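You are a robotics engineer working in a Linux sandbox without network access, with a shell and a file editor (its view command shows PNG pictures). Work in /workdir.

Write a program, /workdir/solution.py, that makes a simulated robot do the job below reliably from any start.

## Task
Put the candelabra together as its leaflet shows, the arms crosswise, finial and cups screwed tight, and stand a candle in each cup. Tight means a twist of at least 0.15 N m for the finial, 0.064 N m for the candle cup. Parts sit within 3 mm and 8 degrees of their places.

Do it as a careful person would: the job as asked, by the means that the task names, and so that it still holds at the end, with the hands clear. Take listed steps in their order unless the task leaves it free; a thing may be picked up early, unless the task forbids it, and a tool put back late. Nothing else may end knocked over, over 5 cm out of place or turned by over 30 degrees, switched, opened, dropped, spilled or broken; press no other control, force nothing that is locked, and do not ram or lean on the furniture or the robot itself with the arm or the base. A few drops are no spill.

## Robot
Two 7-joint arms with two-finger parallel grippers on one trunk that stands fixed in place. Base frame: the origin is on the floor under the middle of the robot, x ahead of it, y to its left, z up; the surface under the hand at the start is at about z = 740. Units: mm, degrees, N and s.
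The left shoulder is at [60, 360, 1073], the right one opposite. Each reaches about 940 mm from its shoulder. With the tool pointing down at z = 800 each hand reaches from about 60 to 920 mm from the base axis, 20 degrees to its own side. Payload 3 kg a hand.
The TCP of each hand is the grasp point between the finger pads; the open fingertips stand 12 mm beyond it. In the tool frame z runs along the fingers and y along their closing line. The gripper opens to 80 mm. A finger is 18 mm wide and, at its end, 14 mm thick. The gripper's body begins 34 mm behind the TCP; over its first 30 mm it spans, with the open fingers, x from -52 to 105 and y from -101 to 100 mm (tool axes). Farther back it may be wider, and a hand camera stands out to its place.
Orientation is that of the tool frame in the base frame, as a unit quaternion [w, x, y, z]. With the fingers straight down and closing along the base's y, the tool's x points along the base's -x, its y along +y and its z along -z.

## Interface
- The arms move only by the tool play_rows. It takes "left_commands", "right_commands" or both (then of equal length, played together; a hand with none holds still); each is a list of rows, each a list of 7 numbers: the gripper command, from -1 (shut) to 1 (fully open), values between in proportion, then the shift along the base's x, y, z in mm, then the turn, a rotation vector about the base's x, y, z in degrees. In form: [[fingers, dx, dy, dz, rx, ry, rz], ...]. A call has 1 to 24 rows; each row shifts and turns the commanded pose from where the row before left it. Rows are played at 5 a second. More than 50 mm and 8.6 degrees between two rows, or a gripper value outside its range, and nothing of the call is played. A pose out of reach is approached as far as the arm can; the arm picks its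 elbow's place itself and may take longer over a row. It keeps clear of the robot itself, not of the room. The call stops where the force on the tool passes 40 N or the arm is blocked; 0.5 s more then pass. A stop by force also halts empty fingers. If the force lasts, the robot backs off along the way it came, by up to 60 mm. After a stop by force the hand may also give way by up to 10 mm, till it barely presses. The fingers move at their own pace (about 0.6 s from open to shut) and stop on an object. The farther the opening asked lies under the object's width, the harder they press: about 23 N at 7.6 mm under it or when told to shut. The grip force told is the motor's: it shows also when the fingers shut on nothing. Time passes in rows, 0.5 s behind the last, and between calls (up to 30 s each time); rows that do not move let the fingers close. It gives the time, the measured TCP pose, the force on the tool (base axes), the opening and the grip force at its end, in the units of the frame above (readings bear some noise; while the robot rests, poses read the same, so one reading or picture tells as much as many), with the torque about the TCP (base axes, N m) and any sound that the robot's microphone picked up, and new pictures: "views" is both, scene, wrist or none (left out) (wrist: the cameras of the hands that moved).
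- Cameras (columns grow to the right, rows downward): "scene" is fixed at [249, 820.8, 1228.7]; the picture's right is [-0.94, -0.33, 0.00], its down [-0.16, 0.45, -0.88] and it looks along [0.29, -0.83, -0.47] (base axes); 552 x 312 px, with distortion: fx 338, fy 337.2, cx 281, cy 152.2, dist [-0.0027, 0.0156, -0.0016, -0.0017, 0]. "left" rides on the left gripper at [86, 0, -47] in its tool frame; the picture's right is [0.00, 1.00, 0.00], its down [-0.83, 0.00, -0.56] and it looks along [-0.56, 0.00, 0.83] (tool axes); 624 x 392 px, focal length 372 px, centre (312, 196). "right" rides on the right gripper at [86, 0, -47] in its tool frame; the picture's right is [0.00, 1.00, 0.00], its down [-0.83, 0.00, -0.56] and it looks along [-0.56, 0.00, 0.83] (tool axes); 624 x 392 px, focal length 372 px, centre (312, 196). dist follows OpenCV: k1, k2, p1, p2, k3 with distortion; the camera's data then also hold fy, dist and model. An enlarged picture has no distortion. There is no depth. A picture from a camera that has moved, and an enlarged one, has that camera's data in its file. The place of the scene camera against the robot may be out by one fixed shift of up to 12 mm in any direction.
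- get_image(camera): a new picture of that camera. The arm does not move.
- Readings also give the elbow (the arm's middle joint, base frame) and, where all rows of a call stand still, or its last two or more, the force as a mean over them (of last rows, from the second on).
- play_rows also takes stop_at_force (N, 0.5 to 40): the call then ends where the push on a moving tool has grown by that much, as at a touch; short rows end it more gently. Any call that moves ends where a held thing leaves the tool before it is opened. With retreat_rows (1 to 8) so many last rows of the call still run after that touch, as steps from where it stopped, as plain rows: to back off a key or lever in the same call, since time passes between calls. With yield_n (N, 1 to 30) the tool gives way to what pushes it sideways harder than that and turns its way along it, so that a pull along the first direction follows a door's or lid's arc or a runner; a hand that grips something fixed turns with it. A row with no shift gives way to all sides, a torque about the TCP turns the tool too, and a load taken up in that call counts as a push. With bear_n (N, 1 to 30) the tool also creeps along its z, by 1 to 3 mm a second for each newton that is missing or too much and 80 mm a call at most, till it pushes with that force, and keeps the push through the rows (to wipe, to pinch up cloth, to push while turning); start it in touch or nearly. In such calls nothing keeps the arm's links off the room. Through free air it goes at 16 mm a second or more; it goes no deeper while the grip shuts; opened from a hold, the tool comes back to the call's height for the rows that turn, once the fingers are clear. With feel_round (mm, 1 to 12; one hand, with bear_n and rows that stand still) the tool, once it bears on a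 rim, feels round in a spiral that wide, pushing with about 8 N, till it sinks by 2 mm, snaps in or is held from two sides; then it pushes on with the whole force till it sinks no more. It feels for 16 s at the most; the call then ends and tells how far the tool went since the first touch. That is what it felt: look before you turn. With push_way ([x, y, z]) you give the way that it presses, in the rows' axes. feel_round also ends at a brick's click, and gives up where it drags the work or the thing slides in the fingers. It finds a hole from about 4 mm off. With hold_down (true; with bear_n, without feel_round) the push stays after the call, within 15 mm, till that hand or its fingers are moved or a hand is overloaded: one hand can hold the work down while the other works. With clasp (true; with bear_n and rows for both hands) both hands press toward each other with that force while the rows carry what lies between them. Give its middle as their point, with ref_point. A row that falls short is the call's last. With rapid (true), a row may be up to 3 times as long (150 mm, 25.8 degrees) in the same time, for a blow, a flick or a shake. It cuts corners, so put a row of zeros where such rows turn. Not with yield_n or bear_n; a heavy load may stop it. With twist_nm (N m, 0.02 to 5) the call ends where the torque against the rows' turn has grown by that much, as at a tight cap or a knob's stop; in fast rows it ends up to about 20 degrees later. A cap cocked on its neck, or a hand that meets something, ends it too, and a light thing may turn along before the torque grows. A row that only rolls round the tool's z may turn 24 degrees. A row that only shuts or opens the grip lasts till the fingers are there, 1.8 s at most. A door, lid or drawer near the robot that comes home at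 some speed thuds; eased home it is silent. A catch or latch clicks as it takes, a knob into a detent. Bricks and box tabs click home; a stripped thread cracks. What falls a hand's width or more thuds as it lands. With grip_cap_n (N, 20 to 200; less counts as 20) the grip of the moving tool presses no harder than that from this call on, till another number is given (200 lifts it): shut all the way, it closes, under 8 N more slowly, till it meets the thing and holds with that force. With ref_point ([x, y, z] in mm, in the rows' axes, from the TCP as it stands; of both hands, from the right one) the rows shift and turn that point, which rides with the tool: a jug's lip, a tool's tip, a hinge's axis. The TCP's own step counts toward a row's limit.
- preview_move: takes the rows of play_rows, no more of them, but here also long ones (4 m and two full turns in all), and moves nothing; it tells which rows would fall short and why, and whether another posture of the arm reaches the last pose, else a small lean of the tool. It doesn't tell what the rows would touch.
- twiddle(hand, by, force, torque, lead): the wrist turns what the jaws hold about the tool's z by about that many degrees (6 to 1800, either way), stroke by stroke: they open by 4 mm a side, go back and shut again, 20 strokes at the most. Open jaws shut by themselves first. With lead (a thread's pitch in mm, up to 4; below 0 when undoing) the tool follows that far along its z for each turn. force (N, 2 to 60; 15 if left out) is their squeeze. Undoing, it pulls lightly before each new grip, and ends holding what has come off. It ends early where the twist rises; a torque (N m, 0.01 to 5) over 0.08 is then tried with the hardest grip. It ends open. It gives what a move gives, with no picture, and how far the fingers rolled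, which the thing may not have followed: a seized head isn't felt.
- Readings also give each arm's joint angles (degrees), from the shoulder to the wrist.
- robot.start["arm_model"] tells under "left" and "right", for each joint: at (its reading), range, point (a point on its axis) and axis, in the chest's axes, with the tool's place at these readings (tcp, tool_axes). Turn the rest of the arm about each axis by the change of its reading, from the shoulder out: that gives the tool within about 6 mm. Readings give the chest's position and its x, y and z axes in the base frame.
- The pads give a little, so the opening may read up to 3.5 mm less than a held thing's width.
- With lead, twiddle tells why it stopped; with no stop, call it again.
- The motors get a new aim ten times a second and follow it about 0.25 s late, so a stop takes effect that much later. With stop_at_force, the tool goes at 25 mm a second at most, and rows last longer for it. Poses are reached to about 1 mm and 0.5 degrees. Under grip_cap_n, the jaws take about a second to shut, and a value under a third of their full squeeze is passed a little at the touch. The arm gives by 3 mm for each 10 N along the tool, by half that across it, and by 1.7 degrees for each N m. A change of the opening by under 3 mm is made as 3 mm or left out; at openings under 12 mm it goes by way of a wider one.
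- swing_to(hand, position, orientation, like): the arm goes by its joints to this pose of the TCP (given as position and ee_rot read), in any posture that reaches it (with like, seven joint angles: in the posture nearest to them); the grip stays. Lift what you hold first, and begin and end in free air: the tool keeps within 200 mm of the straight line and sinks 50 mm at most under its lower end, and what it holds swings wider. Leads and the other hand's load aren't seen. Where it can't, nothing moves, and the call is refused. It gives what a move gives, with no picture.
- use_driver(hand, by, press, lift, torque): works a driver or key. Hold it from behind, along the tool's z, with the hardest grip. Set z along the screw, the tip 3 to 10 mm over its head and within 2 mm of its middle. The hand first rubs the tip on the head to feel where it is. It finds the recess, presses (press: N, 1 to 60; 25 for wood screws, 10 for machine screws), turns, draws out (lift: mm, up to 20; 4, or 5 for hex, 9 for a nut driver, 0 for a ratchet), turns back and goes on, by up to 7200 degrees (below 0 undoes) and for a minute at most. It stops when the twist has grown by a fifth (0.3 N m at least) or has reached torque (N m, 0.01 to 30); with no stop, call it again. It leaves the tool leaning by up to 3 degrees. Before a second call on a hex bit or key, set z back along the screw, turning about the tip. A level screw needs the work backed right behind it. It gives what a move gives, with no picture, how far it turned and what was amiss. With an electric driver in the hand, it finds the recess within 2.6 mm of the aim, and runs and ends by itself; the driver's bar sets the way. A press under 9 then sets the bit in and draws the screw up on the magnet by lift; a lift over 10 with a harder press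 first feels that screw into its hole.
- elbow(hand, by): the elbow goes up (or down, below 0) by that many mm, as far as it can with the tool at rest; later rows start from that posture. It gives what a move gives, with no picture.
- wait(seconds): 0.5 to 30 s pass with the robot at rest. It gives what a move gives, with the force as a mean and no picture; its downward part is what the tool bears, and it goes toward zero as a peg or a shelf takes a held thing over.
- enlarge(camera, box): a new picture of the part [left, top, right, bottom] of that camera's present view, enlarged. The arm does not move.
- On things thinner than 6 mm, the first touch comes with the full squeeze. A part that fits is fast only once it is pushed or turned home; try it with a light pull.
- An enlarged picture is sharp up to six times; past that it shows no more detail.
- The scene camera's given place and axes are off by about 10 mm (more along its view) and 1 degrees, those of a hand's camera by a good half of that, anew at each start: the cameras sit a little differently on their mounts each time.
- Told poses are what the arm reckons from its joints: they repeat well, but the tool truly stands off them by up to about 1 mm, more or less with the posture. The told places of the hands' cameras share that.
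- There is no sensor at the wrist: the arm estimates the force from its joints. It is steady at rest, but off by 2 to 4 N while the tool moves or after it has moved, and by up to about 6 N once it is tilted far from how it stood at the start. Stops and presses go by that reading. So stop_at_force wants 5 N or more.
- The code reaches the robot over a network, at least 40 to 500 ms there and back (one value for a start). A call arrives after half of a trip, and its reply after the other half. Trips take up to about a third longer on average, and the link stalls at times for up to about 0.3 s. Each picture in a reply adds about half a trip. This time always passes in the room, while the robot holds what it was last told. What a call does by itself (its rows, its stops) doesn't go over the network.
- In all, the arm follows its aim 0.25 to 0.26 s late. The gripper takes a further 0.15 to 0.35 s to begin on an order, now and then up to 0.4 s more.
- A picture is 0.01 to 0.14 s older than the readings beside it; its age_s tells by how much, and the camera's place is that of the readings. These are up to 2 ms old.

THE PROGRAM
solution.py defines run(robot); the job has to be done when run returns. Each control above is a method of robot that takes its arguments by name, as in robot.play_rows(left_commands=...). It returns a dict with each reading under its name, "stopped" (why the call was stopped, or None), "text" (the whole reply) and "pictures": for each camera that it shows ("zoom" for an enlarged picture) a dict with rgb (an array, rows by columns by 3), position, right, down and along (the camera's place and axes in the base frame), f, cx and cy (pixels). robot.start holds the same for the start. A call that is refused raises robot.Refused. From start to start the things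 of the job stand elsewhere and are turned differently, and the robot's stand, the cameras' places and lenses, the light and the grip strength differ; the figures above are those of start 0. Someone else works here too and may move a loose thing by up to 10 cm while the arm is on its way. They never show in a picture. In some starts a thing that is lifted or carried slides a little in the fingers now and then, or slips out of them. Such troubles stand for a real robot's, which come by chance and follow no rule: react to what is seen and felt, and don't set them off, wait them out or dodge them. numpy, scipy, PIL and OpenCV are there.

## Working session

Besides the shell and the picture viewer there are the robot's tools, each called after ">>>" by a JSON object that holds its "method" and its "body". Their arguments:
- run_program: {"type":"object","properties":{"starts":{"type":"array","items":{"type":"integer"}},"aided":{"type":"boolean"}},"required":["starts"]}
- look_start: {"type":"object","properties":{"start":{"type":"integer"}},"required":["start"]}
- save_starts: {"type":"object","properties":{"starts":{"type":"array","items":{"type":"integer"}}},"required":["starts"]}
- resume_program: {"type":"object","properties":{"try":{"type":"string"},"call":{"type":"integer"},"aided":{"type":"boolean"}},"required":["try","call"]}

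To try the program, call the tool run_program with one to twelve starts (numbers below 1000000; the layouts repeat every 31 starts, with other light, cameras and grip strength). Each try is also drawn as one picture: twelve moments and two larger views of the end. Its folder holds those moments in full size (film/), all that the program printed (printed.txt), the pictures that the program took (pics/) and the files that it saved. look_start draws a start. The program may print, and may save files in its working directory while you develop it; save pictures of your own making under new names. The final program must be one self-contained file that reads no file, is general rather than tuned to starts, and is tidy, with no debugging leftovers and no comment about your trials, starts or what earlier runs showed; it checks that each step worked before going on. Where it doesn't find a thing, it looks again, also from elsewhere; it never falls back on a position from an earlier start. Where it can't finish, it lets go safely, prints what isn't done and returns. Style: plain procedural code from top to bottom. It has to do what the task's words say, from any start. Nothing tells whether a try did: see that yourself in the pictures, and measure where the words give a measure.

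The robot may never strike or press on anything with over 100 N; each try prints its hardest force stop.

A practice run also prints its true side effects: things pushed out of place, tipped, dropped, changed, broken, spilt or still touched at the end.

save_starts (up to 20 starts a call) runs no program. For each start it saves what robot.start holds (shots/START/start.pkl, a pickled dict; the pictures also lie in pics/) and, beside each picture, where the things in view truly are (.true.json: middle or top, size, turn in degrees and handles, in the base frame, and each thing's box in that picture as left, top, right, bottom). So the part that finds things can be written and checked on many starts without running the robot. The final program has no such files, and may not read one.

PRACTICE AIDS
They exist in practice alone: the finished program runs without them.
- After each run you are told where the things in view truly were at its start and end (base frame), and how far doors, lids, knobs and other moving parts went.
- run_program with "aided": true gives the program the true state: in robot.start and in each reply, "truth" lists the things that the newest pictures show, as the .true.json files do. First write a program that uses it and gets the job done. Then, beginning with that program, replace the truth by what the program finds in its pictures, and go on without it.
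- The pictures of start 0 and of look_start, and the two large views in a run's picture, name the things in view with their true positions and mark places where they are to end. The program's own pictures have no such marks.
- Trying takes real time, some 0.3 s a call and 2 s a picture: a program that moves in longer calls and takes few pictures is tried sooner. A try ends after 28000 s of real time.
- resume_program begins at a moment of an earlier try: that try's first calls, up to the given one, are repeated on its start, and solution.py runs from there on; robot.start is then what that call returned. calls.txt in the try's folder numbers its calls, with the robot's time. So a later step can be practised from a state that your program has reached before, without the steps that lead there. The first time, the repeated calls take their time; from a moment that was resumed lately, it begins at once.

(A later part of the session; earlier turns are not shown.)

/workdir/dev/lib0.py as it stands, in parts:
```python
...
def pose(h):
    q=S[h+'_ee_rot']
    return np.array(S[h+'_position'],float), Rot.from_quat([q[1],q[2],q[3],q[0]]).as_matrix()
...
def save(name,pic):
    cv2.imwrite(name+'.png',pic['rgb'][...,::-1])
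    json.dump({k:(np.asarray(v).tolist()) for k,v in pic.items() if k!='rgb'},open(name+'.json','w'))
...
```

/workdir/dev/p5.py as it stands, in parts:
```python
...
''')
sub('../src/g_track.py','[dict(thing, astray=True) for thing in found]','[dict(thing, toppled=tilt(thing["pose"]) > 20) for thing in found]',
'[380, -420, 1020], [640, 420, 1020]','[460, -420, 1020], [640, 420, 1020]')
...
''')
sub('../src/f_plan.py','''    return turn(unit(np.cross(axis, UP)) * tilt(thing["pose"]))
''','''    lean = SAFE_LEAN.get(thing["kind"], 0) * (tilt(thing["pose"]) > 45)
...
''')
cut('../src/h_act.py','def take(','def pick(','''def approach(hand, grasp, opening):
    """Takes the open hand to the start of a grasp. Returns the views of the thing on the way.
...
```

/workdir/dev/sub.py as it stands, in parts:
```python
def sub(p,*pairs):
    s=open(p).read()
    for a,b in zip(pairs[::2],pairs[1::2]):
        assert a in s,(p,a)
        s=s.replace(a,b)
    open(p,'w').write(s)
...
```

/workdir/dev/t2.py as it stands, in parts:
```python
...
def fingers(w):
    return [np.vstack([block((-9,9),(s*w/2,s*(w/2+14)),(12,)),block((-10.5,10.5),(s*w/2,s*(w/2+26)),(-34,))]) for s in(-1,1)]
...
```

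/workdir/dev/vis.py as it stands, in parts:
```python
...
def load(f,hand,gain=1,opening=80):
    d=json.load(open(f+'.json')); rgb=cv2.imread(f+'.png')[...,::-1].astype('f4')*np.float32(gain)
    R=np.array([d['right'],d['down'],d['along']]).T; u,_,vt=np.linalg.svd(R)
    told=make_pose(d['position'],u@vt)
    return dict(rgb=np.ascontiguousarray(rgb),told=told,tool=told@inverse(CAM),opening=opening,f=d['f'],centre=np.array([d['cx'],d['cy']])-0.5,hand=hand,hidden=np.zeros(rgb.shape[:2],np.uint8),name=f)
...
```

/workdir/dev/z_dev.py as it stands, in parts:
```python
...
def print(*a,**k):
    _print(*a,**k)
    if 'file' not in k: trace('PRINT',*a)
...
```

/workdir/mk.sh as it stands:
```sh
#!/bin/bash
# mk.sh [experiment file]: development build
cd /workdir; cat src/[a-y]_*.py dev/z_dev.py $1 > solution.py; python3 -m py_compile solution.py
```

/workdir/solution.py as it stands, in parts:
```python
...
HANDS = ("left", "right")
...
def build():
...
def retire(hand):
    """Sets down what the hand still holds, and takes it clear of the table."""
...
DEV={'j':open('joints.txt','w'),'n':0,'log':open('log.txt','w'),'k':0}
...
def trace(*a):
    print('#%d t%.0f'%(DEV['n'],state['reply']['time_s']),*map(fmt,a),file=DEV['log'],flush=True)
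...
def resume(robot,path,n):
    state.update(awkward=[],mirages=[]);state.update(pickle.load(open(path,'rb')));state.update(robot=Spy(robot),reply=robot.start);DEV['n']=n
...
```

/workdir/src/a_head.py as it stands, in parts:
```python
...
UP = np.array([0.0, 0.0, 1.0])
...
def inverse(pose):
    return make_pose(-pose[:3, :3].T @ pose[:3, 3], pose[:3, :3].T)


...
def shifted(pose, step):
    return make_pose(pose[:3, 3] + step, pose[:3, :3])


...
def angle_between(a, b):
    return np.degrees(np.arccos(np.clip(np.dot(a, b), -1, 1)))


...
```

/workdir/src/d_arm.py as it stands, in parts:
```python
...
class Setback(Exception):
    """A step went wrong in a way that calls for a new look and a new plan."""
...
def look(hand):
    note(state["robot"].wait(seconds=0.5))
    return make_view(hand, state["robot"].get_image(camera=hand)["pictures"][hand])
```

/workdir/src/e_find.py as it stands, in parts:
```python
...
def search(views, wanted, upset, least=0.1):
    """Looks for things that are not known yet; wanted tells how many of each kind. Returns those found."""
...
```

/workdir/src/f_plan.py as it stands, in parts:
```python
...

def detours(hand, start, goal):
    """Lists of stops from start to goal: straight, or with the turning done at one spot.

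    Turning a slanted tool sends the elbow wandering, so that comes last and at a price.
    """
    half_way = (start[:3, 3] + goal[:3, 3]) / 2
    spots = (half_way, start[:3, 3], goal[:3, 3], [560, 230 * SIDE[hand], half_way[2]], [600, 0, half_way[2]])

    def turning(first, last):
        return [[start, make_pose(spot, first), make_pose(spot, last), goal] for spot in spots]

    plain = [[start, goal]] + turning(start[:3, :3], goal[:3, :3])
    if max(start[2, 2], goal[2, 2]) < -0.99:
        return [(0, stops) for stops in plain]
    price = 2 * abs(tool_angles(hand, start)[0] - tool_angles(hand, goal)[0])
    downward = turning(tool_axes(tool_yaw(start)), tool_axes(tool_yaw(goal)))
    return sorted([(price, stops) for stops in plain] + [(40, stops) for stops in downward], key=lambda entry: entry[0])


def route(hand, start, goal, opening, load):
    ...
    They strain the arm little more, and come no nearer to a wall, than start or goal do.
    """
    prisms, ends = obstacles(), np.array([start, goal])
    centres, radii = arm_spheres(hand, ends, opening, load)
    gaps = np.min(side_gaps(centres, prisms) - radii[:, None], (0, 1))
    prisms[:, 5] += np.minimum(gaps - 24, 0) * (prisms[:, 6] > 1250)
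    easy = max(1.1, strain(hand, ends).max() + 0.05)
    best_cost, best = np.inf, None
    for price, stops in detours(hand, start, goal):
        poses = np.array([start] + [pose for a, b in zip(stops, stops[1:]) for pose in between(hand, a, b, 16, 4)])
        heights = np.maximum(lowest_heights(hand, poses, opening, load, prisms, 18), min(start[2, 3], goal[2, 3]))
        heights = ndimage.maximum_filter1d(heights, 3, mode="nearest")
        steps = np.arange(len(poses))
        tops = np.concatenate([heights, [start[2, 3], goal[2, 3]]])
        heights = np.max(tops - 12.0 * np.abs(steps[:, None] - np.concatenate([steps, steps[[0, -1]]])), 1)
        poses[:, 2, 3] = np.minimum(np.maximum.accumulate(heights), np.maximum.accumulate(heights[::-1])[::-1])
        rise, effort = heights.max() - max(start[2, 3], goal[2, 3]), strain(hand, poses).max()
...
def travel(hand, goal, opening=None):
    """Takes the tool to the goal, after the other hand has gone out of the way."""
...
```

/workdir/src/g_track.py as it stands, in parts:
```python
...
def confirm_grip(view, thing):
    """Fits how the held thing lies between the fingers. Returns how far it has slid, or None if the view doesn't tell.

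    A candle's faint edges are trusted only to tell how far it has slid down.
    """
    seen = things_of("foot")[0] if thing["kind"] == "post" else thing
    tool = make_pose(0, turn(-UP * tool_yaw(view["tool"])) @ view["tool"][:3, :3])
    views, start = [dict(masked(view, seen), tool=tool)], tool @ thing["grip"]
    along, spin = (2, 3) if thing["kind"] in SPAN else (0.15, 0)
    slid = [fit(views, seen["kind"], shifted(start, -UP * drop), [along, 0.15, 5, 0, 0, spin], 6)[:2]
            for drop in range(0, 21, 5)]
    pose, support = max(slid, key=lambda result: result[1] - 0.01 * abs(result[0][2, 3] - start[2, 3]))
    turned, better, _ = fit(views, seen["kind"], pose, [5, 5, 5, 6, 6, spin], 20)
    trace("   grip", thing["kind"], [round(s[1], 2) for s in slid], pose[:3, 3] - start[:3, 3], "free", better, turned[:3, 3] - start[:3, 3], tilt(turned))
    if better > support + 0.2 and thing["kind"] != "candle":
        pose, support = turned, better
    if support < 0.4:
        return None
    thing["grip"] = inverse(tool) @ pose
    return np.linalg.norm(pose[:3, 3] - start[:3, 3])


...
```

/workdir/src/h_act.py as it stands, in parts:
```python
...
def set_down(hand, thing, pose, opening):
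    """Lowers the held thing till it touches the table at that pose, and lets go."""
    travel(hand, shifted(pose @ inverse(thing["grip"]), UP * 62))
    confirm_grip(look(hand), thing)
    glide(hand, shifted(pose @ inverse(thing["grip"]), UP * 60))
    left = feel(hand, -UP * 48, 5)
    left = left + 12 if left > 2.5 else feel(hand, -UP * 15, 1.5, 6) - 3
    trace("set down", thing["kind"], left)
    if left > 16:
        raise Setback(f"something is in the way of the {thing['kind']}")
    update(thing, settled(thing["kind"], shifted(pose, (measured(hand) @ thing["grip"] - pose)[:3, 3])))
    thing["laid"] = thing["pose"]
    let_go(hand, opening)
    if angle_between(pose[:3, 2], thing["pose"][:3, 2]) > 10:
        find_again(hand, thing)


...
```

```bash
cd /workdir; grep -vE 'reply|elbow' runs/053_start157/log.txt | cut -c1-240 | sed -n 1,90p
```

```text
#64 t87    fit post 0.95 [0.3, 0.4, 0.0] <501.4,171.2,740.0 y8.1 t0.0>
#64 t87 surveyed {}
#64 t87 site <490.0,120.0,740.0 y0.0 t0.0>
#64 t87 shift short arm left <614.8,122.9,740.0 y90.2 t0.0> <520.0,360.0,740.0 y90.2 t0.0>
#70 t119    fit short arm 0.98 [0.5, 0.7, 0.0] <615.3,123.7,740.0 y90.1 t0.0>
#75 t129 width short arm left 24.70 36.40 [-89.9, -0.0, 0.0]
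#77 t132 PRINT setback: the short arm slipped out of the fingers
#86 t147    gone candle <517.3,-408.0,740.0 y0.0 t0.0>
#86 t147    found short arm <577.1,127.8,740.0 y66.9 t0.0> {'short arm': 1, 'candle': 1}
#153 t248    found candle <517.7,-408.2,740.0 y0.0 t0.0> {'candle': 1}
#153 t248 site <490.0,120.0,740.0 y0.0 t0.0>
#153 t248 drag short arm left <552.0,68.9,768.5 y180.0 t180.0> [35.0, 0.0, 0.0]
#160 t263    fit short arm 0.99 [-0.6, 0.3, 0.0] <576.5,128.1,740.0 y67.1 t0.0>
#165 t272 width short arm left 4.40 36.50 [0.1, 0.2, -0.0]
#175 t287    found short arm <606.4,131.0,740.0 y73.0 t0.0> {'short arm': 1}
#175 t287 shift short arm left <606.4,131.0,740.0 y73.0 t0.0> <540.0,360.0,740.0 y73.0 t0.0>
#178 t293    fit short arm 0.97 [0.0, 0.2, 0.0] <606.4,131.2,740.0 y72.8 t0.0>
#183 t302 width short arm left 24.70 35.70 [-106.9, -0.0, 0.0]
#187 t308    grip short arm [0.96, 0.96, 0.21, 0.0, 0.0] [-0.0, 0.1, -0.6] free 1.00 [-0.1, 0.4, 0.3] 1.17
#190 t315 set down short arm 4.10
#192 t318 shift post left <501.4,171.2,740.0 y8.1 t0.0> <490.0,120.0,740.0 y-0.0 t0.0>
#196 t323    fit post 0.76 [0.1, 0.2, 0.0] <501.5,171.4,740.0 y4.6 t0.0>
#201 t332 width post left 9.90 36.20 [-85.4, 0.0, 0.3]
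#206 t338    grip post [0.59, 0.59, 0.2, 0.09, 0.07] [0.1, 0.6, -1.2] free 0.84 [0.5, 1.1, -1.9] 0.82
#209 t346 set down post -0.60
#224 t368    fit post 0.71 [0.3, -0.0, 0.0] <490.2,120.9,740.0 y-0.6 t0.0>
#249 t404    fit post 0.54 [0.8, 0.7, 0.0] <490.4,121.2,740.0 y9.7 t0.0>
#249 t404 CHECKPOINT site
#249 t404   truth a foot[490, 121] y-180 t0 z740.0
#252 t408    fit bell cover 0.97 [-0.2, 0.1, 0.0] <714.2,-21.3,740.0 y145.2 t0.0>
#257 t418 width bell cover right 24.70 35.80 [129.9, -0.1, -0.0]
#260 t424 DROP bell cover [93.2, -3.8, 160.6] 0.00
#260 t424 PRINT setback: the bell cover slipped out of the fingers (test)
#270 t440    found bell cover <613.3,76.7,740.0 y167.1 t0.0> {'bell cover': 1}
#270 t440 LANDED bell cover ['r268 a-32 z0 tilt0', 'r135 a-20 z0 tilt0'] missing {}
#270 t440 CHECKPOINT landed
#270 t440   truth a foot[490, 121] y-180 t0 z740.0
#270 t440 site <488.9,121.3,740.0 y0.0 t0.0>
#296 t480    fit post 0.93 [0.8, -0.8, 0.0] <489.7,120.4,740.0 y-1.5 t0.0>
#321 t516    fit post 0.88 [-1.1, 0.8, 0.0] <488.7,121.4,740.0 y0.2 t0.0>
#321 t516 CHECKPOINT site
#321 t516   truth a foot[490, 121] y-180 t0 z740.0
#330 t532    fit bell cover 0.93 [2.3, -0.6, 0.0] <615.6,76.1,740.0 y167.1 t0.0>
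#335 t542 width bell cover left 24.70 36.00 [-90.2, -0.1, 0.1]
#337 t546 PRINT setback: the bell cover slipped out of the fingers
#349 t564    gone candle <517.7,-408.2,740.0 y0.0 t0.0>
#349 t564    found {'candle': 1}
#414 t663    found candle <517.5,-406.9,740.0 y0.0 t0.0> {'candle': 1}
#421 t676    fit post 0.06 none None
#421 t676    fit post 1.00 [0.3, -1.5, 0.0] <488.9,120.0,740.0 y0.0 t0.0>
#421 t676    fit bell cover 0.00 none None
#421 t676 seated bell cover None
#424 t680    fit post 0.89 [1.1, 0.9, 0.0] <490.0,120.9,740.0 y0.0 t0.0>
#424 t680    fit bell cover 0.00 none None
#424 t680 seated bell cover None
#428 t686    fit post 0.88 [-0.0, -0.0, 0.0] <490.0,120.8,740.0 y0.0 t0.0>
#428 t686    fit bell cover 0.00 none None
#428 t686 seated bell cover None
#428 t686 PRINT setback: the bell cover is not in its place
#435 t697    found bell cover <626.6,118.6,766.5 y-133.4 t113.0> {'bell cover': 1}
#435 t697 site <580.0,0.0,740.0 y0.0 t0.0>
#435 t697 shift cup right <585.5,-135.5,740.0 y134.3 t0.0> <480.0,-140.0,740.0 y134.3 t0.0>
#445 t718    fit cup 0.97 [-0.6, -0.1, 0.0] <584.9,-135.6,740.0 y134.3 t0.0>
#450 t728 width cup right 42.90 36.40 [90.0, 0.1, 0.2]
#454 t733    grip cup [1.0, 1.0, 0.14, 0.07, 0.08] [-0.0, 0.0, -0.8] free 1.00 [-0.1, -0.1, -0.6] 0.39
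#457 t740 set down cup -1.00
#459 t743 shift cup right <569.4,-22.0,740.0 y150.5 t0.0> <400.0,-100.0,740.0 y150.5 t0.0>
#462 t749    fit cup 0.96 [-0.7, -0.3, 0.0] <568.7,-22.3,740.0 y150.5 t0.0>
#467 t759 width cup right 41.60 36.00 [90.0, -0.2, -0.2]
#471 t764    grip cup [1.0, 1.0, 0.09, 0.06, 0.05] [0.0, -0.1, 0.4] free 1.00 [0.5, -0.2, -0.2] 0.38
#474 t772 set down cup 0.20
#476 t775 shift post left <490.0,120.8,740.0 y0.0 t0.0> <580.0,0.0,740.0 y0.0 t0.0>
#485 t789    fit post 0.91 [-0.2, 0.3, 0.0] <489.8,121.1,740.0 y1.6 t0.0>
#490 t798 width post left 9.90 35.80 [-88.5, -0.0, -0.2]
#494 t804    grip post [0.68, 0.67, 0.31, 0.12, 0.04] [0.4, -0.2, -1.6] free 0.85 [0.9, -0.4, -2.3] 0.85
#497 t811 set down post -2.50
#517 t840    fit post 0.93 [0.5, -0.2, 0.0] <580.2,-0.5,740.0 y-1.2 t0.0>
#541 t875    fit post 0.86 [-0.9, 1.3, 0.0] <579.3,0.8,740.0 y1.3 t0.0>
#541 t875 CHECKPOINT site
#541 t875   truth a foot[580, 0] y180 t0 z740.0
#541 t875 shift bell cover left <626.6,118.6,766.5 y-133.4 t113.0> <524.1,195.3,766.5 y16.6 t113.0>
#553 t898    fit bell cover 0.56 none None
#553 t898    fit bell cover 0.56 [-0.5, -1.6, 0.0] <626.1,116.9,766.5 y-131.8 t113.0>
#558 t907 width bell cover left 24.70 35.80 [48.2, 15.0, -0.2]
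#559 t908 PRINT setback: the bell cover slipped out of the fingers
#570 t926    found bell cover <628.8,110.9,766.5 y-123.3 t113.0> {'bell cover': 1}
#570 t926 site <550.0,0.0,740.0 y0.0 t0.0>
#570 t926 shift post left <579.4,0.6,740.0 y0.0 t0.0> <550.0,0.0,740.0 y0.0 t0.0>
#573 t933    fit post 0.91 [0.9, -0.7, 0.0] <580.4,-0.1,740.0 y0.7 t0.0>
#578 t942 width post left 9.90 36.40 [-89.4, -0.0, -0.2]
```

```bash
cd /workdir; grep -vE 'elbow' runs/053_start157/log.txt | cut -c1-240 | sed -n '/^#578 /,$p' | head -30; awk '$1>=573 && $1<=600' runs/053_start157/joints.txt | cut -c1-170; ls runs/053_start157/pics | grep png | tail -22; cat dev/last.py
```

```text
#578 t942 width post left 9.90 36.40 [-89.4, -0.0, -0.2]
#582 t947    grip post [0.11, 0.11, 0.14, 0.12, 0.11] [-0.0, -0.0, -6.4] free 0.25 [2.6, -0.5, -18.9] 19.81
#584 t948    reply ["stopped in row 8 (left hand): the force on the tool changed by as much as was asked; the commanded pose now lies on the row's line, as far along as the tool got"]
#584 t951 set down post 31.10
#584 t951 PRINT setback: something is in the way of the post
#592 t963    found {}
#595 t970    grip post [0.09, 0.1, 0.11, 0.11, 0.11] [-0.0, -0.0, -4.6] free 0.24 [2.6, -1.0, -18.9] 18.80
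#597 t971    reply ["stopped in row 8 (left hand): the force on the tool changed by as much as was asked; the commanded pose now lies on the row's line, as far along as the tool got"]
#597 t974 set down post 32.20
#597 t974 PRINT setback: something is in the way of the post
#606 t987    found {}
#610 t994    grip post [0.05, 0.07, 0.1, 0.14, 0.16] [-0.0, 0.0, -4.1] free 0.18 [1.1, 0.3, -12.6] 27.54
#612 t996    reply ["stopped in row 7 (left hand): the force on the tool changed by as much as was asked; the commanded pose now lies on the row's line, as far along as the tool got"]
#612 t998 set down post 37.70
#612 t998 PRINT setback: something is in the way of the post
#620 t1010    found {}
#623 t1016    grip post [0.06, 0.06, 0.09, 0.09, 0.09] [-0.0, -0.0, -4.5] free 0.15 [4.0, 0.3, -3.5] 24.09
#625 t1018    reply ["stopped in row 6 (left hand): the force on the tool changed by as much as was asked; the commanded pose now lies on the row's line, as far along as the tool got"]
#625 t1020 set down post 38.00
#625 t1020 PRINT setback: something is in the way of the post
#634 t1034    found {}
#638 t1041    grip post [0.07, 0.09, 0.09, 0.08, 0.1] [-0.0, -0.0, -3.7] free 0.20 [1.3, -2.7, -9.7] 22.56
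#640 t1043    reply ["stopped in row 7 (left hand): the force on the tool changed by as much as was asked; the commanded pose now lies on the row's line, as far along as the tool got"]
#640 t1045 set down post 38.90
#640 t1045 PRINT setback: something is in the way of the post
#640 t1045 PRINT not finished, as something is in the way of the post; not in place: 1 x bell cover, 1 x long arm, 1 x bead, 1 x short arm, 1 x collar, 1 x finial, 4 x cup, 4 x candle
#644 t1052    grip post [0.04, 0.09, 0.09, 0.08, 0.04] [-0.0, 0.0, -2.6] free 0.15 [4.2, 0.4, -4.2] 23.95
#646 t1054    reply ["stopped in row 7 (left hand): the force on the tool changed by as much as was asked; the commanded pose now lies on the row's line, as far along as the tool got"]
#646 t1056 set down post 37.90
#646 t1056 PRINT the left hand has stopped: something is in the way of the post
574 play_ l 934 [580.3, -0.3, 905.2] [-89.4, -0.0, -0.2] e [241, 248, 1321] j [30, 26, 5, 108, -3, 46, -53] F [1.2, 0.1, -0.2] 0.18 w 34.1
575 play_ l 936 [580.4, -0.4, 905.3] [-89.4, 0.1, -0.1] e [241, 248, 1321] j [30, 26, 5, 108, -3, 46, -53] F [1.2, -0.1, -0.3] 0.18 w 34.1
576 play_ l 937 [581.3, 0.2, 904.2] [-89.4, 0.1, -0.2] e [242, 248, 1320] j [30, 26, 5, 108, -3, 46, -53] F [1.5, -0.2, -0.2] 0.12 w 34.1
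577 play_ l 940 [581.3, 0.3, 855.2] [-89.4, -0.0, -0.2] e [260, 238, 1301] j [30, 31, 5, 108, -4, 41, -52] F [0.0, 0.6, -0.3] 0.1 w 34.1
578 play_ l 942 [580.0, -0.0, 855.0] [-89.4, 0.2, -0.0] e [259, 238, 1301] j [30, 31, 5, 109, -4, 40, -52] F [-2.1, -0.6, 0.5] 0.11 w 9.9
579 play_ l 944 [581.0, 0.2, 886.2] [-89.4, 0.1, -0.1] e [246, 241, 1314] j [31, 28, 4, 108, -2, 44, -53] F [3.0, -1.3, -2.9] 0.24 w 5.2
580 play_ l 946 [550.4, 0.6, 917.4] [-89.9, -0.0, -0.2] e [219, 254, 1338] j [32, 21, 5, 114, -2, 45, -52] F [-0.1, 0.4, -6.3] 0.18 w 5.2
583 play_ l 948 [550.3, 0.8, 915.6] [-89.9, -0.0, -0.2] e [219, 254, 1337] j [32, 21, 5, 114, -2, 45, -52] F [-0.1, 0.2, -6.2] 0.19 w 5.2
584 play_ l 951 [549.8, 0.4, 886.7] [-89.9, -0.0, -0.2] e [231, 247, 1327] j [32, 24, 5, 114, -3, 42, -52] F [-0.3, 1.6, -6.0] 0.24 w 5.5
585 play_ l 953 [550.0, -0.1, 916.3] [-89.9, -0.0, -0.2] e [219, 254, 1338] j [31, 21, 5, 114, -2, 45, -52] F [0.6, 1.7, -7.6] 0.14 w 5.5
586 play_ l 955 [524.3, 0.0, 916.7] [-43.1, -0.1, -0.0] e [199, 251, 1348] j [38, 18, 0, 119, 0, 43, -5] F [0.6, -0.1, -8.9] 0.14 w 5.2
587 play_ l 958 [500.9, 0.8, 1019.7] [-0.2, -0.0, 0.2] e [150, 283, 1377] j [43, 7, -4, 118, 0, 56, 39] F [-0.3, 0.9, -8.2] 0.16 w 5.2
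590 play_ l 962 [551.7, 0.5, 1019.8] [-70.2, -0.0, -0.2] e [184, 271, 1362] j [35, 13, 1, 109, 0, 58, -34] F [0.3, 0.1, -7.5] 0.11 w 5.2
593 play_ l 968 [581.4, -29.2, 916.7] [-90.2, -0.1, -0.4] e [238, 231, 1314] j [36, 28, 1, 103, 0, 49, -53] F [-0.3, -0.3, -7.2] 0.11 w 5.2
596 play_ l 971 [580.9, -30.1, 914.7] [-90.2, -0.1, -0.4] e [238, 230, 1314] j [36, 28, 1, 103, 0, 49, -53] F [-0.1, -0.4, -7.6] 0.16 w 5.2
597 play_ l 974 [580.4, -30.1, 886.9] [-90.1, -0.1, -0.4] e [247, 224, 1304] j [35, 30, 2, 104, -1, 46, -53] F [1.0, 0.4, -6.2] 0.17 w 5.2
598 play_ l 976 [581.6, -29.8, 916.4] [-90.2, 0.1, -0.4] e [239, 231, 1314] j [35, 28, 2, 103, -1, 49, -53] F [0.8, 0.0, -7.9] 0.14 w 5.2
599 play_ l 978 [555.5, -29.6, 916.9] [-43.4, -0.3, -0.1] e [217, 225, 1326] j [43, 25, -5, 108, 3, 47, -7] F [0.3, 1.2, -8.2] 0.13 w 5.2
600 play_ l 980 [532.0, -29.1, 1019.2] [-0.5, -0.1, 0.2] e [172, 253, 1360] j [49, 14, -10, 108, 3, 58, 37] F [0.7, 0.5, -7.8] 0.03 w 5.2
581_right.png
584_right.png
588_right.png
592_right.png
605_left.png
618_left.png
622_left.png
625_left.png
635_left.png
642_left.png
645_left.png
648_left.png
656_left.png
660_left.png
664_left.png
671_left.png
674_left.png
677_left.png
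685_left.png
688_left.png
693_left.png
699_left.png
# last.py RUNNUMBER : last picture of each try of that run
import sys,glob,os,cv2,numpy as np
ims=[]
for d in sorted(glob.glob('/workdir/runs/%s_*'%sys.argv[1])):
    fs=sorted([f for f in glob.glob(d+'/pics/*.png') if 'scene' not in f],key=lambda f:int(os.path.basename(f).split('_')[0]))
    im=cv2.resize(cv2.imread(fs[-1]),None,fx=.55,fy=.55);cv2.putText(im,d.split('start')[-1],(4,20),0,.7,(255,255,0),2);ims.append(im)
while len(ims)%4: ims.append(ims[0]*0)
cv2.imwrite('/workdir/v.png',np.vstack([np.hstack(ims[i:i+4]) for i in range(0,len(ims),4)]))
```

```bash
cd /workdir; python3 -c "
from PIL import Image
import glob
fs=['runs/053_start159/pics/096_right.png','runs/053_start159/pics/107_right.png','runs/053_start159/pics/112_right.png','runs/053_start159/pics/130_right.png']
ims=[Image.open(f).convert('RGB') for f in fs]
W=Image.new('RGB',(1248,784))
for i,m in enumerate(ims): W.paste(m,(624*(i%2),392*(i//2)))
W.save('v.png')"; ls runs/053_start159/film
```

```text
00_0s.png
01_23s.png
02_47s.png
03_64s.png
04_110s.png
05_139s.png
06_172s.png
07_218s.png
08_275s.png
09_324s.png
10_403s.png
11_484s.png
```

View /workdir/runs/053_start159/film.png

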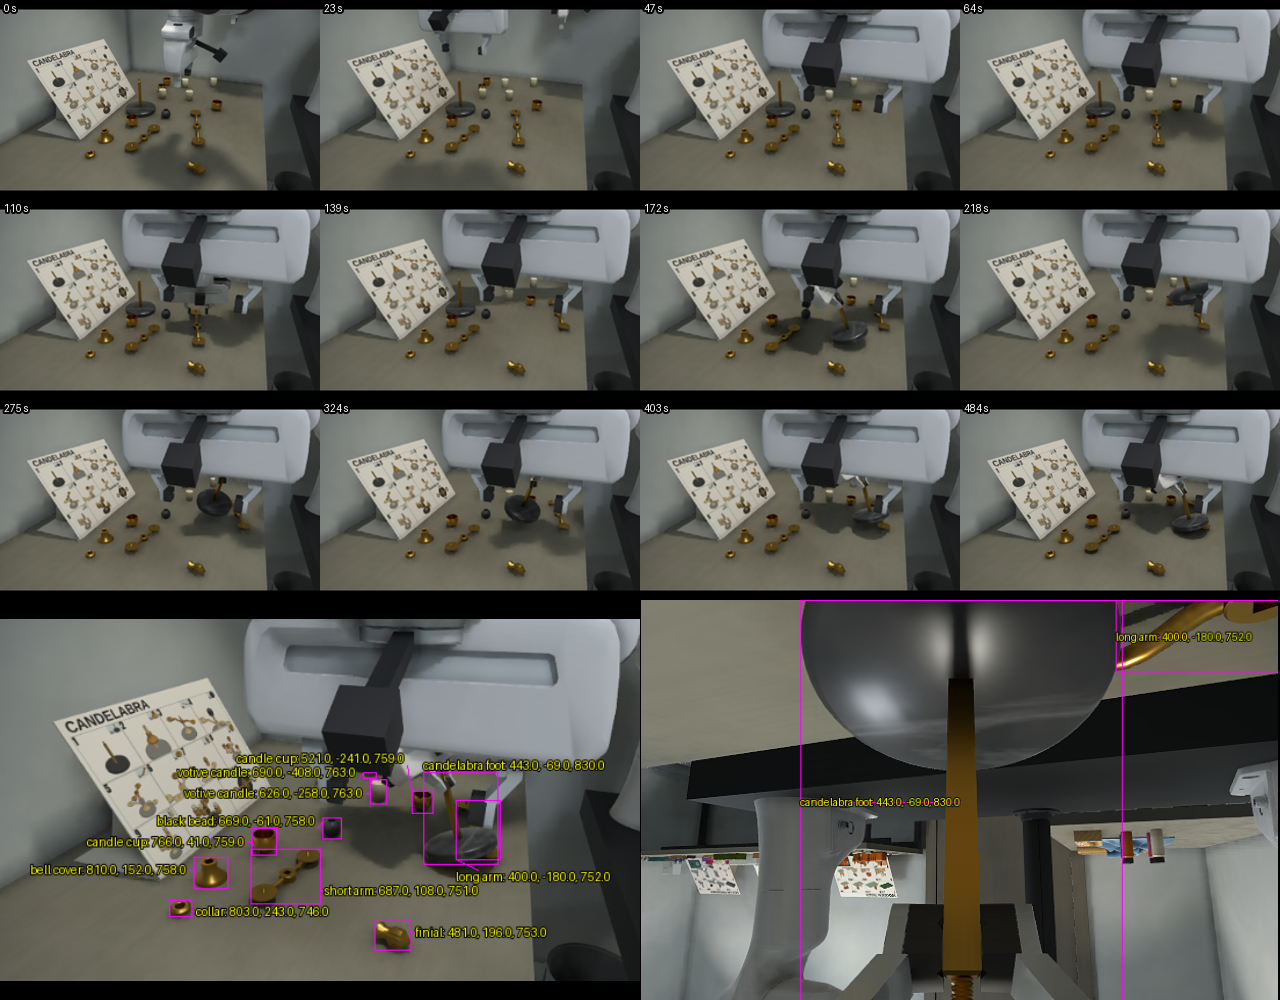

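```bash
cd /workdir; python3 - <<'E'
import glob,re
n=0
for f in sorted(glob.glob('runs/*/log.txt')):
    L=open(f).read().split('\n')
    for i,l in enumerate(L):
        m=re.search(r'width post \w+ ([\d.]+) [\d.]+ \[([-\d.]+), ([-\d.]+)',l)
        if m:
            n+=1
            sd=next((x for x in L[i:i+25] if 'set down post' in x),None)
            gr=next((x for x in L[i:i+25] if 'grip post' in x),'')
            sh=next((x for x in L[max(0,i-14):i][::-1] if 'shift post' in x),'')
            ys=re.findall(r' y([-\d.]+)',sh)
            left=float(sd.split()[-1]) if sd else None
            if abs(float(m[3]))>20 or (left and left>4): print(f[5:-8],m[1],'yaw',m[2],'pitch',m[3],ys,'left',left,gr[gr.find('['):][:100])
print(n)
E
grep -c . runs/049_start161/printed.txt; cat runs/049_start161/printed.txt; cat dev/t24.py | head -40; cat dev/sub.py
```

```text
026_start37 10.00 yaw -75.0 pitch 44.9 ['16.5', '-90.0'] left 2.5 [0.38, 0.0, 0.0, 0.0, 0.0] [0.0, 0.1, -0.7] free 0.65 [3.4, 0.0, 0.9] 2.15
051_start161 10.10 yaw -73.2 pitch 44.8 ['15.2', '-90.0'] left 18.9 [0.0, 0.0, 0.0, 0.0, 0.0] [0.0, 0.0, 1.4] free 0.30 [7.3, 6.8, -3.3] 12.10
053_start157 9.90 yaw -89.4 pitch -0.0 ['0.0', '0.0'] left 31.1 [0.11, 0.11, 0.14, 0.12, 0.11] [-0.0, -0.0, -6.4] free 0.25 [2.6, -0.5, -18.9] 19.81
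053_start159 10.10 yaw 97.0 pitch 44.9 ['3.7', '90.0'] left 16.1 [0.0, 0.0, 0.0, 0.0, 0.0] [0.0, 0.0, 0.0] free 0.35 [13.7, 10.2, 11.4] 13.24
112
2
setback: something is in the way of the post
the candelabra is complete
# offline search after a drop: python3 t24.py run_folder call_of_drop checkpoint
from vis import *
import pickle
def trace(*a): pass
def views_after(d,n,count):
    calls=[l.split() for l in open(d+'/calls.txt')]
    k=sum(1 for c in calls[:n] if c[-1]=='get_image')+2
    V=run_views(d);V.sort(key=lambda v:int(os.path.basename(v['name']).split('_')[0]))
    return V[k:k+count]
def fmt(a): return '<%.0f,%.0f,%.0f y%.0f t%.0f>'%(*a[:3,3],heading(a[:3,0]),tilt(a))
import vis;vis.trace=trace
def case(d,n,cp,kind,count=2):
    reset();state.update(pickle.load(open(f'{d}/cp_{cp}.pkl','rb')));state['aim']=dict(PARK);state['held']={}
    for t in things_of(kind):
        if not t.get('done'): forget(t)
    V=views_after(d,n,count);t0=time.time()
    found=search(V,missing(),True,0.2)
    print(d[-8:],count,[(t['kind'],fmt(t['pose']),middle(t['kind'],t['pose']).round()) for t in found],round(time.time()-t0))
    state['things']+=found
    return V,found
if __name__=='__main__':
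    ims=[]
    for d,n,cp,kind in (('051_start159',174,187,'bell cover'),('051_start161',447,589,'long arm'),('051_start164',415,552,'short arm')):
        d='/workdir/runs/'+d
        for count in (2,14):
            V,found=case(d,n,cp,kind,count)
        ims.append(np.hstack([overlay(v,[(t['kind'],t['pose']) for t in found]) for v in V[:2]]))
        for t in found:
            site=things_of('post')[0]['pose'];p=plan_shift(t,site,False)
            print('  shift',p and (p[0],tool_angles(p[0],p[1]).round(),fmt(p[3])))
            if not p:
                p=plan_drag(t);print('  drag',p and (p[0],tool_angles(p[0],p[1]).round(),p[3].round()))
    cv2.imwrite('/workdir/v.png',np.vstack(ims))
def sub(p,*pairs):
    s=open(p).read()
    for a,b in zip(pairs[::2],pairs[1::2]):
        assert a in s,(p,a)
        s=s.replace(a,b)
    open(p,'w').write(s)
def cut(p,a,b,new):
    s=open(p).read();i=s.index(a);j=s.index(b,i) if b else len(s)
    open(p,'w').write(s[:i]+new+s[j:])
```

```bash
cd /workdir; python3 - <<'E'
import sys;sys.path.insert(0,'dev')
from sub import *
sub('src/f_plan.py',
'def detours(hand, start, goal):','def detours(hand, start, goal, load):',
'''    Turning a slanted tool sends the elbow wandering, so that comes last and at a price.
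''','''    Turning a slanted tool sends the elbow wandering, so that comes last and at a price. The heavy
    foot is kept level all the same, as it would pivot in the fingers.
''',
'    if max(start[2, 2], goal[2, 2]) < -0.99:\n','    if max(start[2, 2], goal[2, 2]) < -0.99 or (load and load[0] == "post"):\n',
'in detours(hand, start, goal):','in detours(hand, start, goal, load):')
sub('src/g_track.py',
'            for drop in range(0, 21, 5)]','            for drop in range(0, 41 if thing["kind"] == "post" else 21, 5)]')
sub('src/h_act.py',
'''    """Lowers the held thing till it touches the table at that pose, and lets go."""
    travel(hand, shifted(pose @ inverse(thing["grip"]), UP * 62))
    confirm_grip(look(hand), thing)
''','''    """Lowers the held thing till it touches the table at that pose, and lets go.

    If it touches too early twice running, it hangs lower in the fingers than the picture told.
    """
    travel(hand, shifted(pose @ inverse(thing["grip"]), UP * 62))
    confirm_grip(look(hand), thing)
''',
'''    if left > 16:
        raise Setback(f"something is in the way of the {thing['kind']}")
''','''    thing["balked"] = left > 16 and not thing.get("balked")
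    if thing["balked"]:
        raise Setback(f"something is in the way of the {thing['kind']}")
''',
'''    if angle_between(pose[:3, 2], thing["pose"][:3, 2]) > 10:
''','''    if left > 16 or angle_between(pose[:3, 2], thing["pose"][:3, 2]) > 10:
''')
E
grep -n "def set_down(" -A26 src/h_act.py; cat dev/t25.py | head -30; ls runs/051_start159/*.pkl runs/051_start161/cp* runs/051_start164/cp* runs/052_start15[789]/cp* runs/052_start164/cp*; grep -E 'DROP|LANDED' runs/05[12]_*/log.txt | cut -c1-190
```

```text
71:def set_down(hand, thing, pose, opening):
72-    """Lowers the held thing till it touches the table at that pose, and lets go.
73-
74-    If it touches too early twice running, it hangs lower in the fingers than the picture told.
75-    """
76-    travel(hand, shifted(pose @ inverse(thing["grip"]), UP * 62))
77-    confirm_grip(look(hand), thing)
78-    glide(hand, shifted(pose @ inverse(thing["grip"]), UP * 60))
79-    left = feel(hand, -UP * 48, 5)
80-    left = left + 12 if left > 2.5 else feel(hand, -UP * 15, 1.5, 6) - 3
81-    trace("set down", thing["kind"], left)
82-    thing["balked"] = left > 16 and not thing.get("balked")
83-    if thing["balked"]:
84-        raise Setback(f"something is in the way of the {thing['kind']}")
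85-    update(thing, settled(thing["kind"], shifted(pose, (measured(hand) @ thing["grip"] - pose)[:3, 3])))
86-    thing["laid"] = thing["pose"]
87-    let_go(hand, opening)
88-    if left > 16 or angle_between(pose[:3, 2], thing["pose"][:3, 2]) > 10:
89-        find_again(hand, thing)
90-
91-
92-def move_stack(site):
93-    """Carries the foot with all that is on it to a site nearby, just above the table."""
94-    post = things_of("post")[0]
95-    top = max(riders(post), key=lambda part: SEAT.get(part["kind"], 0))
96-    width, height = STACK_GRASP.get(top["kind"], GRASP["post"][:2])
97-    step = site[:3, 3] - post["pose"][:3, 3]
# coverage on the foot
from t23 import *
def on_foot(kind,r,a,lean,yaw,site=make_pose([550,-30,740])):
    build_scene(kind,site,0)
    t=dict(kind=kind,pose=resting(kind,site[:3,3]+r*way(a),yaw,lean),fixed=False)
    state['things'].append(t)
    if upright(kind,t['pose']) and good_grasps(t,(0,)): return '.'
    if plan_shift(t,site,False): return 's'
    if plan_drag(t): return 'd'
    return 'X'
rng=np.random.default_rng(0)
for kind,lean,r in (('bell cover',113,36),('bell cover',0,42)):
    t0=time.time();print(kind,lean,' '.join(on_foot(kind,r,a,lean,a+90+rng.uniform(-30,30)) for a in range(0,360,30)),round(time.time()-t0),flush=True)
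runs/051_start159/cp_154.pkl
runs/051_start159/cp_187.pkl
runs/051_start159/seat_1069.pkl
runs/051_start159/seat_1072.pkl
runs/051_start159/seat_1076.pkl
runs/051_start159/seat_1218.pkl
runs/051_start159/seat_1221.pkl
runs/051_start159/seat_1225.pkl
runs/051_start159/seat_1361.pkl
runs/051_start159/seat_1364.pkl
runs/051_start159/seat_1368.pkl
runs/051_start159/seat_192.pkl
runs/051_start159/seat_195.pkl
runs/051_start159/seat_199.pkl
runs/051_start159/seat_338.pkl
runs/051_start159/seat_341.pkl
runs/051_start159/seat_345.pkl
runs/051_start159/seat_486.pkl
runs/051_start159/seat_489.pkl
runs/051_start159/seat_493.pkl
runs/051_start159/seat_633.pkl
runs/051_start159/seat_636.pkl
runs/051_start159/seat_640.pkl
runs/051_start159/seat_778.pkl
runs/051_start159/seat_781.pkl
runs/051_start159/seat_785.pkl
runs/051_start159/seat_924.pkl
runs/051_start159/seat_927.pkl
runs/051_start159/seat_931.pkl
runs/051_start161/cp_165.pkl
runs/051_start161/cp_191.pkl
runs/051_start161/cp_272.pkl
runs/051_start161/cp_401.pkl
runs/051_start161/cp_434.pkl
runs/051_start161/cp_589.pkl
runs/051_start164/cp_213.pkl
runs/051_start164/cp_238.pkl
runs/051_start164/cp_282.pkl
runs/051_start164/cp_310.pkl
runs/051_start164/cp_373.pkl
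runs/051_start164/cp_402.pkl
runs/051_start164/cp_552.pkl
runs/052_start157/cp_1009.pkl
runs/052_start157/cp_1114.pkl
runs/052_start157/cp_1144.pkl
runs/052_start157/cp_1167.pkl
runs/052_start157/cp_1191.pkl
runs/052_start157/cp_1220.pkl
runs/052_start157/cp_1249.pkl
runs/052_start157/cp_1273.pkl
runs/052_start157/cp_1303.pkl
runs/052_start157/cp_1330.pkl
runs/052_start157/cp_1358.pkl
runs/052_start157/cp_1391.pkl
runs/052_start157/cp_140.pkl
runs/052_start157/cp_1537.pkl
runs/052_start157/cp_1565.pkl
runs/052_start157/cp_1665.pkl
runs/052_start157/cp_167.pkl
runs/052_start157/cp_1786.pkl
runs/052_start157/cp_1831.pkl
runs/052_start157/cp_191.pkl
runs/052_start157/cp_304.pkl
runs/052_start157/cp_328.pkl
runs/052_start157/cp_360.pkl
runs/052_start157/cp_450.pkl
runs/052_start157/cp_733.pkl
runs/052_start157/cp_825.pkl
runs/052_start157/cp_875.pkl
runs/052_start158/cp_1006.pkl
runs/052_start158/cp_1300.pkl
runs/052_start158/cp_1328.pkl
runs/052_start158/cp_134.pkl
runs/052_start158/cp_161.pkl
runs/052_start158/cp_201.pkl
runs/052_start158/cp_226.pkl
runs/052_start158/cp_285.pkl
runs/052_start158/cp_356.pkl
runs/052_start158/cp_376.pkl
runs/052_start158/cp_430.pkl
runs/052_start158/cp_493.pkl
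runs/052_start158/cp_599.pkl
runs/052_start158/cp_633.pkl
runs/052_start158/cp_667.pkl
runs/052_start158/cp_701.pkl
runs/052_start158/cp_729.pkl
runs/052_start158/cp_756.pkl
runs/052_start158/cp_782.pkl
runs/052_start158/cp_812.pkl
runs/052_start158/cp_909.pkl
runs/052_start158/cp_954.pkl
runs/052_start158/cp_982.pkl
runs/052_start159/cp_155.pkl
runs/052_start159/cp_188.pkl
runs/052_start164/cp_201.pkl
runs/052_start164/cp_227.pkl
runs/052_start164/cp_283.pkl
runs/052_start164/cp_396.pkl
runs/052_start164/cp_427.pkl
runs/052_start164/cp_456.pkl
runs/052_start164/cp_606.pkl
runs/051_start157/log.txt:#185 t304 DROP long arm [44.9, 63.2, 135.3] 0.00
runs/051_start157/log.txt:#194 t318 LANDED long arm ['r217 a16 z0 tilt0', 'r92 a42 z0 tilt0'] missing {}
runs/051_start157/log.txt:#411 t656 DROP bead [0.1, -50.6, 205.8] 0.00
runs/051_start157/log.txt:#549 t863 LANDED bead ['r1 a33 z70 tilt0'] missing {}
runs/051_start158/log.txt:#209 t296 DROP bead [14.4, -63.1, 206.7] 0.00
runs/051_start158/log.txt:#219 t309 LANDED bead ['r66 a99 z179 tilt0', 'r159 a-68 z-7 tilt90'] missing {}
runs/051_start158/log.txt:#418 t608 DROP collar [-72.4, 24.4, 158.5] 0.00
runs/051_start158/log.txt:#427 t621 LANDED collar ['r223 a121 z0 tilt0', 'r96 a143 z0 tilt0'] missing {}
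runs/051_start158/log.txt:#537 t787 DROP finial [16.5, -13.8, 213.1] 0.00
runs/051_start158/log.txt:#546 t800 LANDED finial ['r65 a139 z180 tilt0', 'r140 a133 z-6 tilt90'] missing {}
runs/051_start158/log.txt:#883 t1693 DROP cup [-38.4, -70.0, 199.1] 0.00
runs/051_start158/log.txt:#1026 t1880 LANDED cup [] missing {'cup': 1}
runs/051_start159/log.txt:#174 t258 DROP bell cover [-19.1, 9.8, 220.4] 0.00
runs/051_start159/log.txt:#187 t276 LANDED bell cover ['r65 a-25 z181 tilt0', 'r33 a40 z-1 tilt113'] missing {}
runs/051_start161/log.txt:#181 t283 DROP bell cover [64.3, -5.1, 220.5] 0.00
runs/051_start161/log.txt:#191 t298 LANDED bell cover ['r320 a42 z0 tilt0', 'r107 a2 z-21 tilt113'] missing {}
runs/051_start161/log.txt:#447 t681 DROP long arm [51.0, 72.9, 162.9] 0.00
runs/051_start161/log.txt:#589 t881 LANDED long arm ['r120 a37 z-7 tilt24'] missing {'long arm': 1}
runs/051_start162/log.txt:#348 t545 DROP long arm [1.3, 64.9, 196.1] 0.00
runs/051_start162/log.txt:#357 t557 LANDED long arm ['r409 a77 z0 tilt0', 'r93 a86 z0 tilt0'] missing {}
runs/051_start162/log.txt:#443 t691 DROP bead [-0.2, -22.3, 204.7] 0.00
runs/051_start162/log.txt:#521 t800 LANDED bead ['r251 a87 z-7 tilt90'] missing {}
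runs/051_start162/log.txt:#696 t1064 DROP short arm [85.2, 28.2, 160.0] 0.00
runs/051_start162/log.txt:#707 t1081 LANDED short arm ['r220 a40 z0 tilt0', 'r115 a11 z0 tilt0'] missing {}
runs/051_start162/log.txt:#917 t1402 DROP collar [-21.5, 1.2, 195.3] 0.00
runs/051_start162/log.txt:#926 t1416 LANDED collar ['r65 a-4 z181 tilt0', 'r88 a-30 z0 tilt0'] missing {}
runs/051_start162/log.txt:#1049 t1643 DROP finial [-63.1, -27.4, 202.2] 0.00
runs/051_start162/log.txt:#1059 t1658 LANDED finial ['r271 a-102 z0 tilt0', 'r97 a-131 z0 tilt0'] missing {}
runs/051_start162/log.txt:#1391 t2718 DROP candle [112.1, 39.0, 180.8] 0.00
runs/051_start162/log.txt:#1537 t2926 LANDED candle ['r96 a-19 z90 tilt43'] missing {'candle': 1}
runs/051_start162/log.txt:#2770 t4684 DROP candle [-67.5, -68.2, 215.8] 0.00
runs/051_start162/log.txt:#2778 t4695 LANDED candle ['r762 a-49 z-3 tilt90', 'r199 a-146 z-6 tilt90'] missing {}
runs/051_start164/log.txt:#229 t365 DROP bell cover [65.0, 4.1, 219.3] 0.00
runs/051_start164/log.txt:#238 t379 LANDED bell cover ['r439 a79 z0 tilt0', 'r254 a-1 z0 tilt0'] missing {}
runs/051_start164/log.txt:#415 t644 DROP short arm [64.5, 0.6, 195.6] 0.00
runs/051_start164/log.txt:#552 t840 LANDED short arm ['r90 a29 z-13 tilt39'] missing {'short arm': 1}
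runs/052_start157/log.txt:#182 t296 DROP long arm [44.7, 64.5, 134.6] 0.00
runs/052_start157/log.txt:#191 t309 LANDED long arm ['r218 a16 z0 tilt0', 'r97 a40 z0 tilt0'] missing {}
runs/052_start157/log.txt:#319 t512 DROP bead [0.1, -50.0, 208.5] 0.00
runs/052_start157/log.txt:#328 t524 LANDED bead ['r66 a89 z182 tilt0', 'r148 a67 z0 tilt0'] missing {}
runs/052_start157/log.txt:#375 t599 DROP short arm [64.5, 0.9, 194.3] 0.00
runs/052_start157/log.txt:#450 t713 LANDED short arm ['r126 a-24 z0 tilt0'] missing {}
runs/052_start157/log.txt:#748 t1152 DROP collar [-21.6, 74.4, 171.1] 0.00
runs/052_start157/log.txt:#825 t1269 LANDED collar ['r111 a86 z0 tilt0'] missing {}
runs/052_start157/log.txt:#934 t1462 DROP finial [-31.8, 57.3, 213.2] 0.00
runs/052_start157/log.txt:#1009 t1574 LANDED finial ['r153 a75 z-3 tilt90'] missing {}
runs/052_start157/log.txt:#1157 t1963 DROP cup [85.2, -130.3, 102.1] 0.00
runs/052_start157/log.txt:#1167 t1979 LANDED cup [] missing {}
runs/052_start157/log.txt:#1241 t2197 DROP cup [-28.8, -131.3, 99.0] 0.00
runs/052_start157/log.txt:#1249 t2209 LANDED cup [] missing {}
runs/052_start157/log.txt:#1321 t2426 DROP cup [-49.4, 19.5, 199.7] 0.00
runs/052_start157/log.txt:#1330 t2439 LANDED cup ['r160 a111 z-14 tilt57'] missing {}
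runs/052_start157/log.txt:#1656 t3157 DROP candle [-41.7, 13.3, 237.6] 0.00
runs/052_start157/log.txt:#1665 t3171 LANDED candle ['r147 a-87 z-3 tilt90'] missing {}
runs/052_start157/log.txt:#1773 t3358 DROP candle [-45.6, -113.2, 231.9] 0.00
runs/052_start157/log.txt:#1786 t3380 LANDED candle [] missing {}
runs/052_start158/log.txt:#217 t301 DROP bead [-2.9, -63.9, 206.3] 0.00
runs/052_start158/log.txt:#226 t313 LANDED bead ['r67 a87 z180 tilt0', 'r119 a-93 z0 tilt180'] missing {}
runs/052_start158/log.txt:#367 t503 DROP collar [-69.4, 12.8, 183.6] 0.00
runs/052_start158/log.txt:#376 t516 LANDED collar ['r287 a121 z0 tilt0', 'r109 a142 z0 tilt0'] missing {}
runs/052_start158/log.txt:#483 t677 DROP finial [16.0, -14.1, 212.9] 0.00
runs/052_start158/log.txt:#493 t690 LANDED finial ['r65 a137 z179 tilt0', 'r165 a154 z-3 tilt90'] missing {}
runs/052_start158/log.txt:#830 t1571 DROP cup [-50.5, -60.3, 199.5] 0.00
runs/052_start158/log.txt:#909 t1677 LANDED cup [] missing {}
runs/052_start158/log.txt:#995 t1895 DROP candle [96.3, -70.1, 181.8] 0.00
runs/052_start158/log.txt:#1006 t1912 LANDED candle ['r103 a-63 z-7 tilt90'] missing {}
runs/052_start158/log.txt:#1291 t2342 DROP candle [133.4, -123.8, 105.2] 0.00
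runs/052_start158/log.txt:#1300 t2354 LANDED candle [] missing {}
runs/052_start159/log.txt:#174 t252 DROP bell cover [-20.2, 8.6, 220.4] 0.00
runs/052_start159/log.txt:#188 t271 LANDED bell cover ['r65 a-28 z181 tilt0', 'r41 a-26 z20 tilt0'] missing {}
runs/052_start161/log.txt:#202 t311 DROP bell cover [65.1, 2.5, 220.5] 0.00
runs/052_start161/log.txt:#343 t508 LANDED bell cover ['r264 a47 z-10 tilt87'] missing {'bell cover': 1}
runs/052_start164/log.txt:#218 t340 DROP bell cover [64.8, 3.8, 219.3] 0.00
runs/052_start164/log.txt:#227 t354 LANDED bell cover ['r367 a72 z0 tilt0', 'r127 a-5 z-21 tilt113'] missing {}
runs/052_start164/log.txt:#469 t741 DROP short arm [65.0, -0.8, 195.7] 0.00
runs/052_start164/log.txt:#606 t936 LANDED short arm ['r86 a32 z-10 tilt34'] missing {'short arm': 1}
runs/052_start165/log.txt:#585 t898 DROP short arm [-45.0, 66.6, 159.1] 0.00
runs/052_start165/log.txt:#595 t914 LANDED short arm ['r272 a84 z0 tilt0', 'r136 a96 z0 tilt0'] missing {}
runs/052_start165/log.txt:#648 t998 DROP collar [58.7, -28.8, 194.8] 0.00
runs/052_start165/log.txt:#659 t1015 LANDED collar ['r65 a154 z181 tilt0', 'r155 a-45 z-6 tilt90'] missing {}
runs/052_start165/log.txt:#851 t1339 DROP finial [-58.7, 47.6, 177.8] 0.00
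runs/052_start165/log.txt:#861 t1354 LANDED finial ['r397 a92 z0 tilt0', 'r105 a108 z-3 tilt90'] missing {}
runs/052_start165/log.txt:#1182 t2252 DROP cup [-44.0, -49.0, 198.8] 0.00
runs/052_start165/log.txt:#1190 t2265 LANDED cup [] missing {}
```

```bash
cd /workdir; for c in 051_start159:187 052_start159:188 051_start161:589 051_start164:552 052_start164:606; do d=${c%:*}; n=${c#*:}; echo $c; grep -E "^ *$n[ :.]" runs/$d/calls.txt | cut -c1-100; grep "^#$n .*CHECK" runs/$d/log.txt; done
cat > dev/e25.py <<'E'
# goes on from a recorded drop till the dropped part is mounted
CASES={'051_start159':(187,276,'bell cover'),'052_start159':(188,271,'bell cover'),'051_start161':(589,881,'long arm'),'051_start164':(552,840,'short arm'),'052_start164':(606,936,'short arm')}
_mount=mount
def experiment(robot):
    d=min(CASES,key=lambda d:abs(CASES[d][1]-robot.start['time_s']));n,t,kind=CASES[d]
    resume(robot,'/workdir/runs/%s/cp_%d.pkl'%(d,n),n);trace('resumed',d);DEV['cap']=t+1300
    global mount
    def mount(k,b,o):
        r=_mount(k,b,o)
        if k==kind: raise SystemExit
        return r
    try: build()
    except SystemExit: print('part mounted')
    except Setback as s: print('gave up',s)
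    for hand in HANDS: retire(hand)
E
./mk.sh dev/e25.py; echo rc $?; tail -2 solution.py; grep -c balked solution.py
```

```text
051_start159:187
187 275.9 s get_image
#187 t276 CHECKPOINT landed
052_start159:188
188 271.1 s get_image
#188 t271 CHECKPOINT landed
051_start161:589
589 880.6 s swing_to
#589 t881 CHECKPOINT landed
051_start164:552
552 840.2 s swing_to
#552 t840 CHECKPOINT landed
052_start164:606
606 936.1 s play_rows
#606 t936 CHECKPOINT landed
rc 0
    except Setback as s: print('gave up',s)
    for hand in HANDS: retire(hand)
2
```

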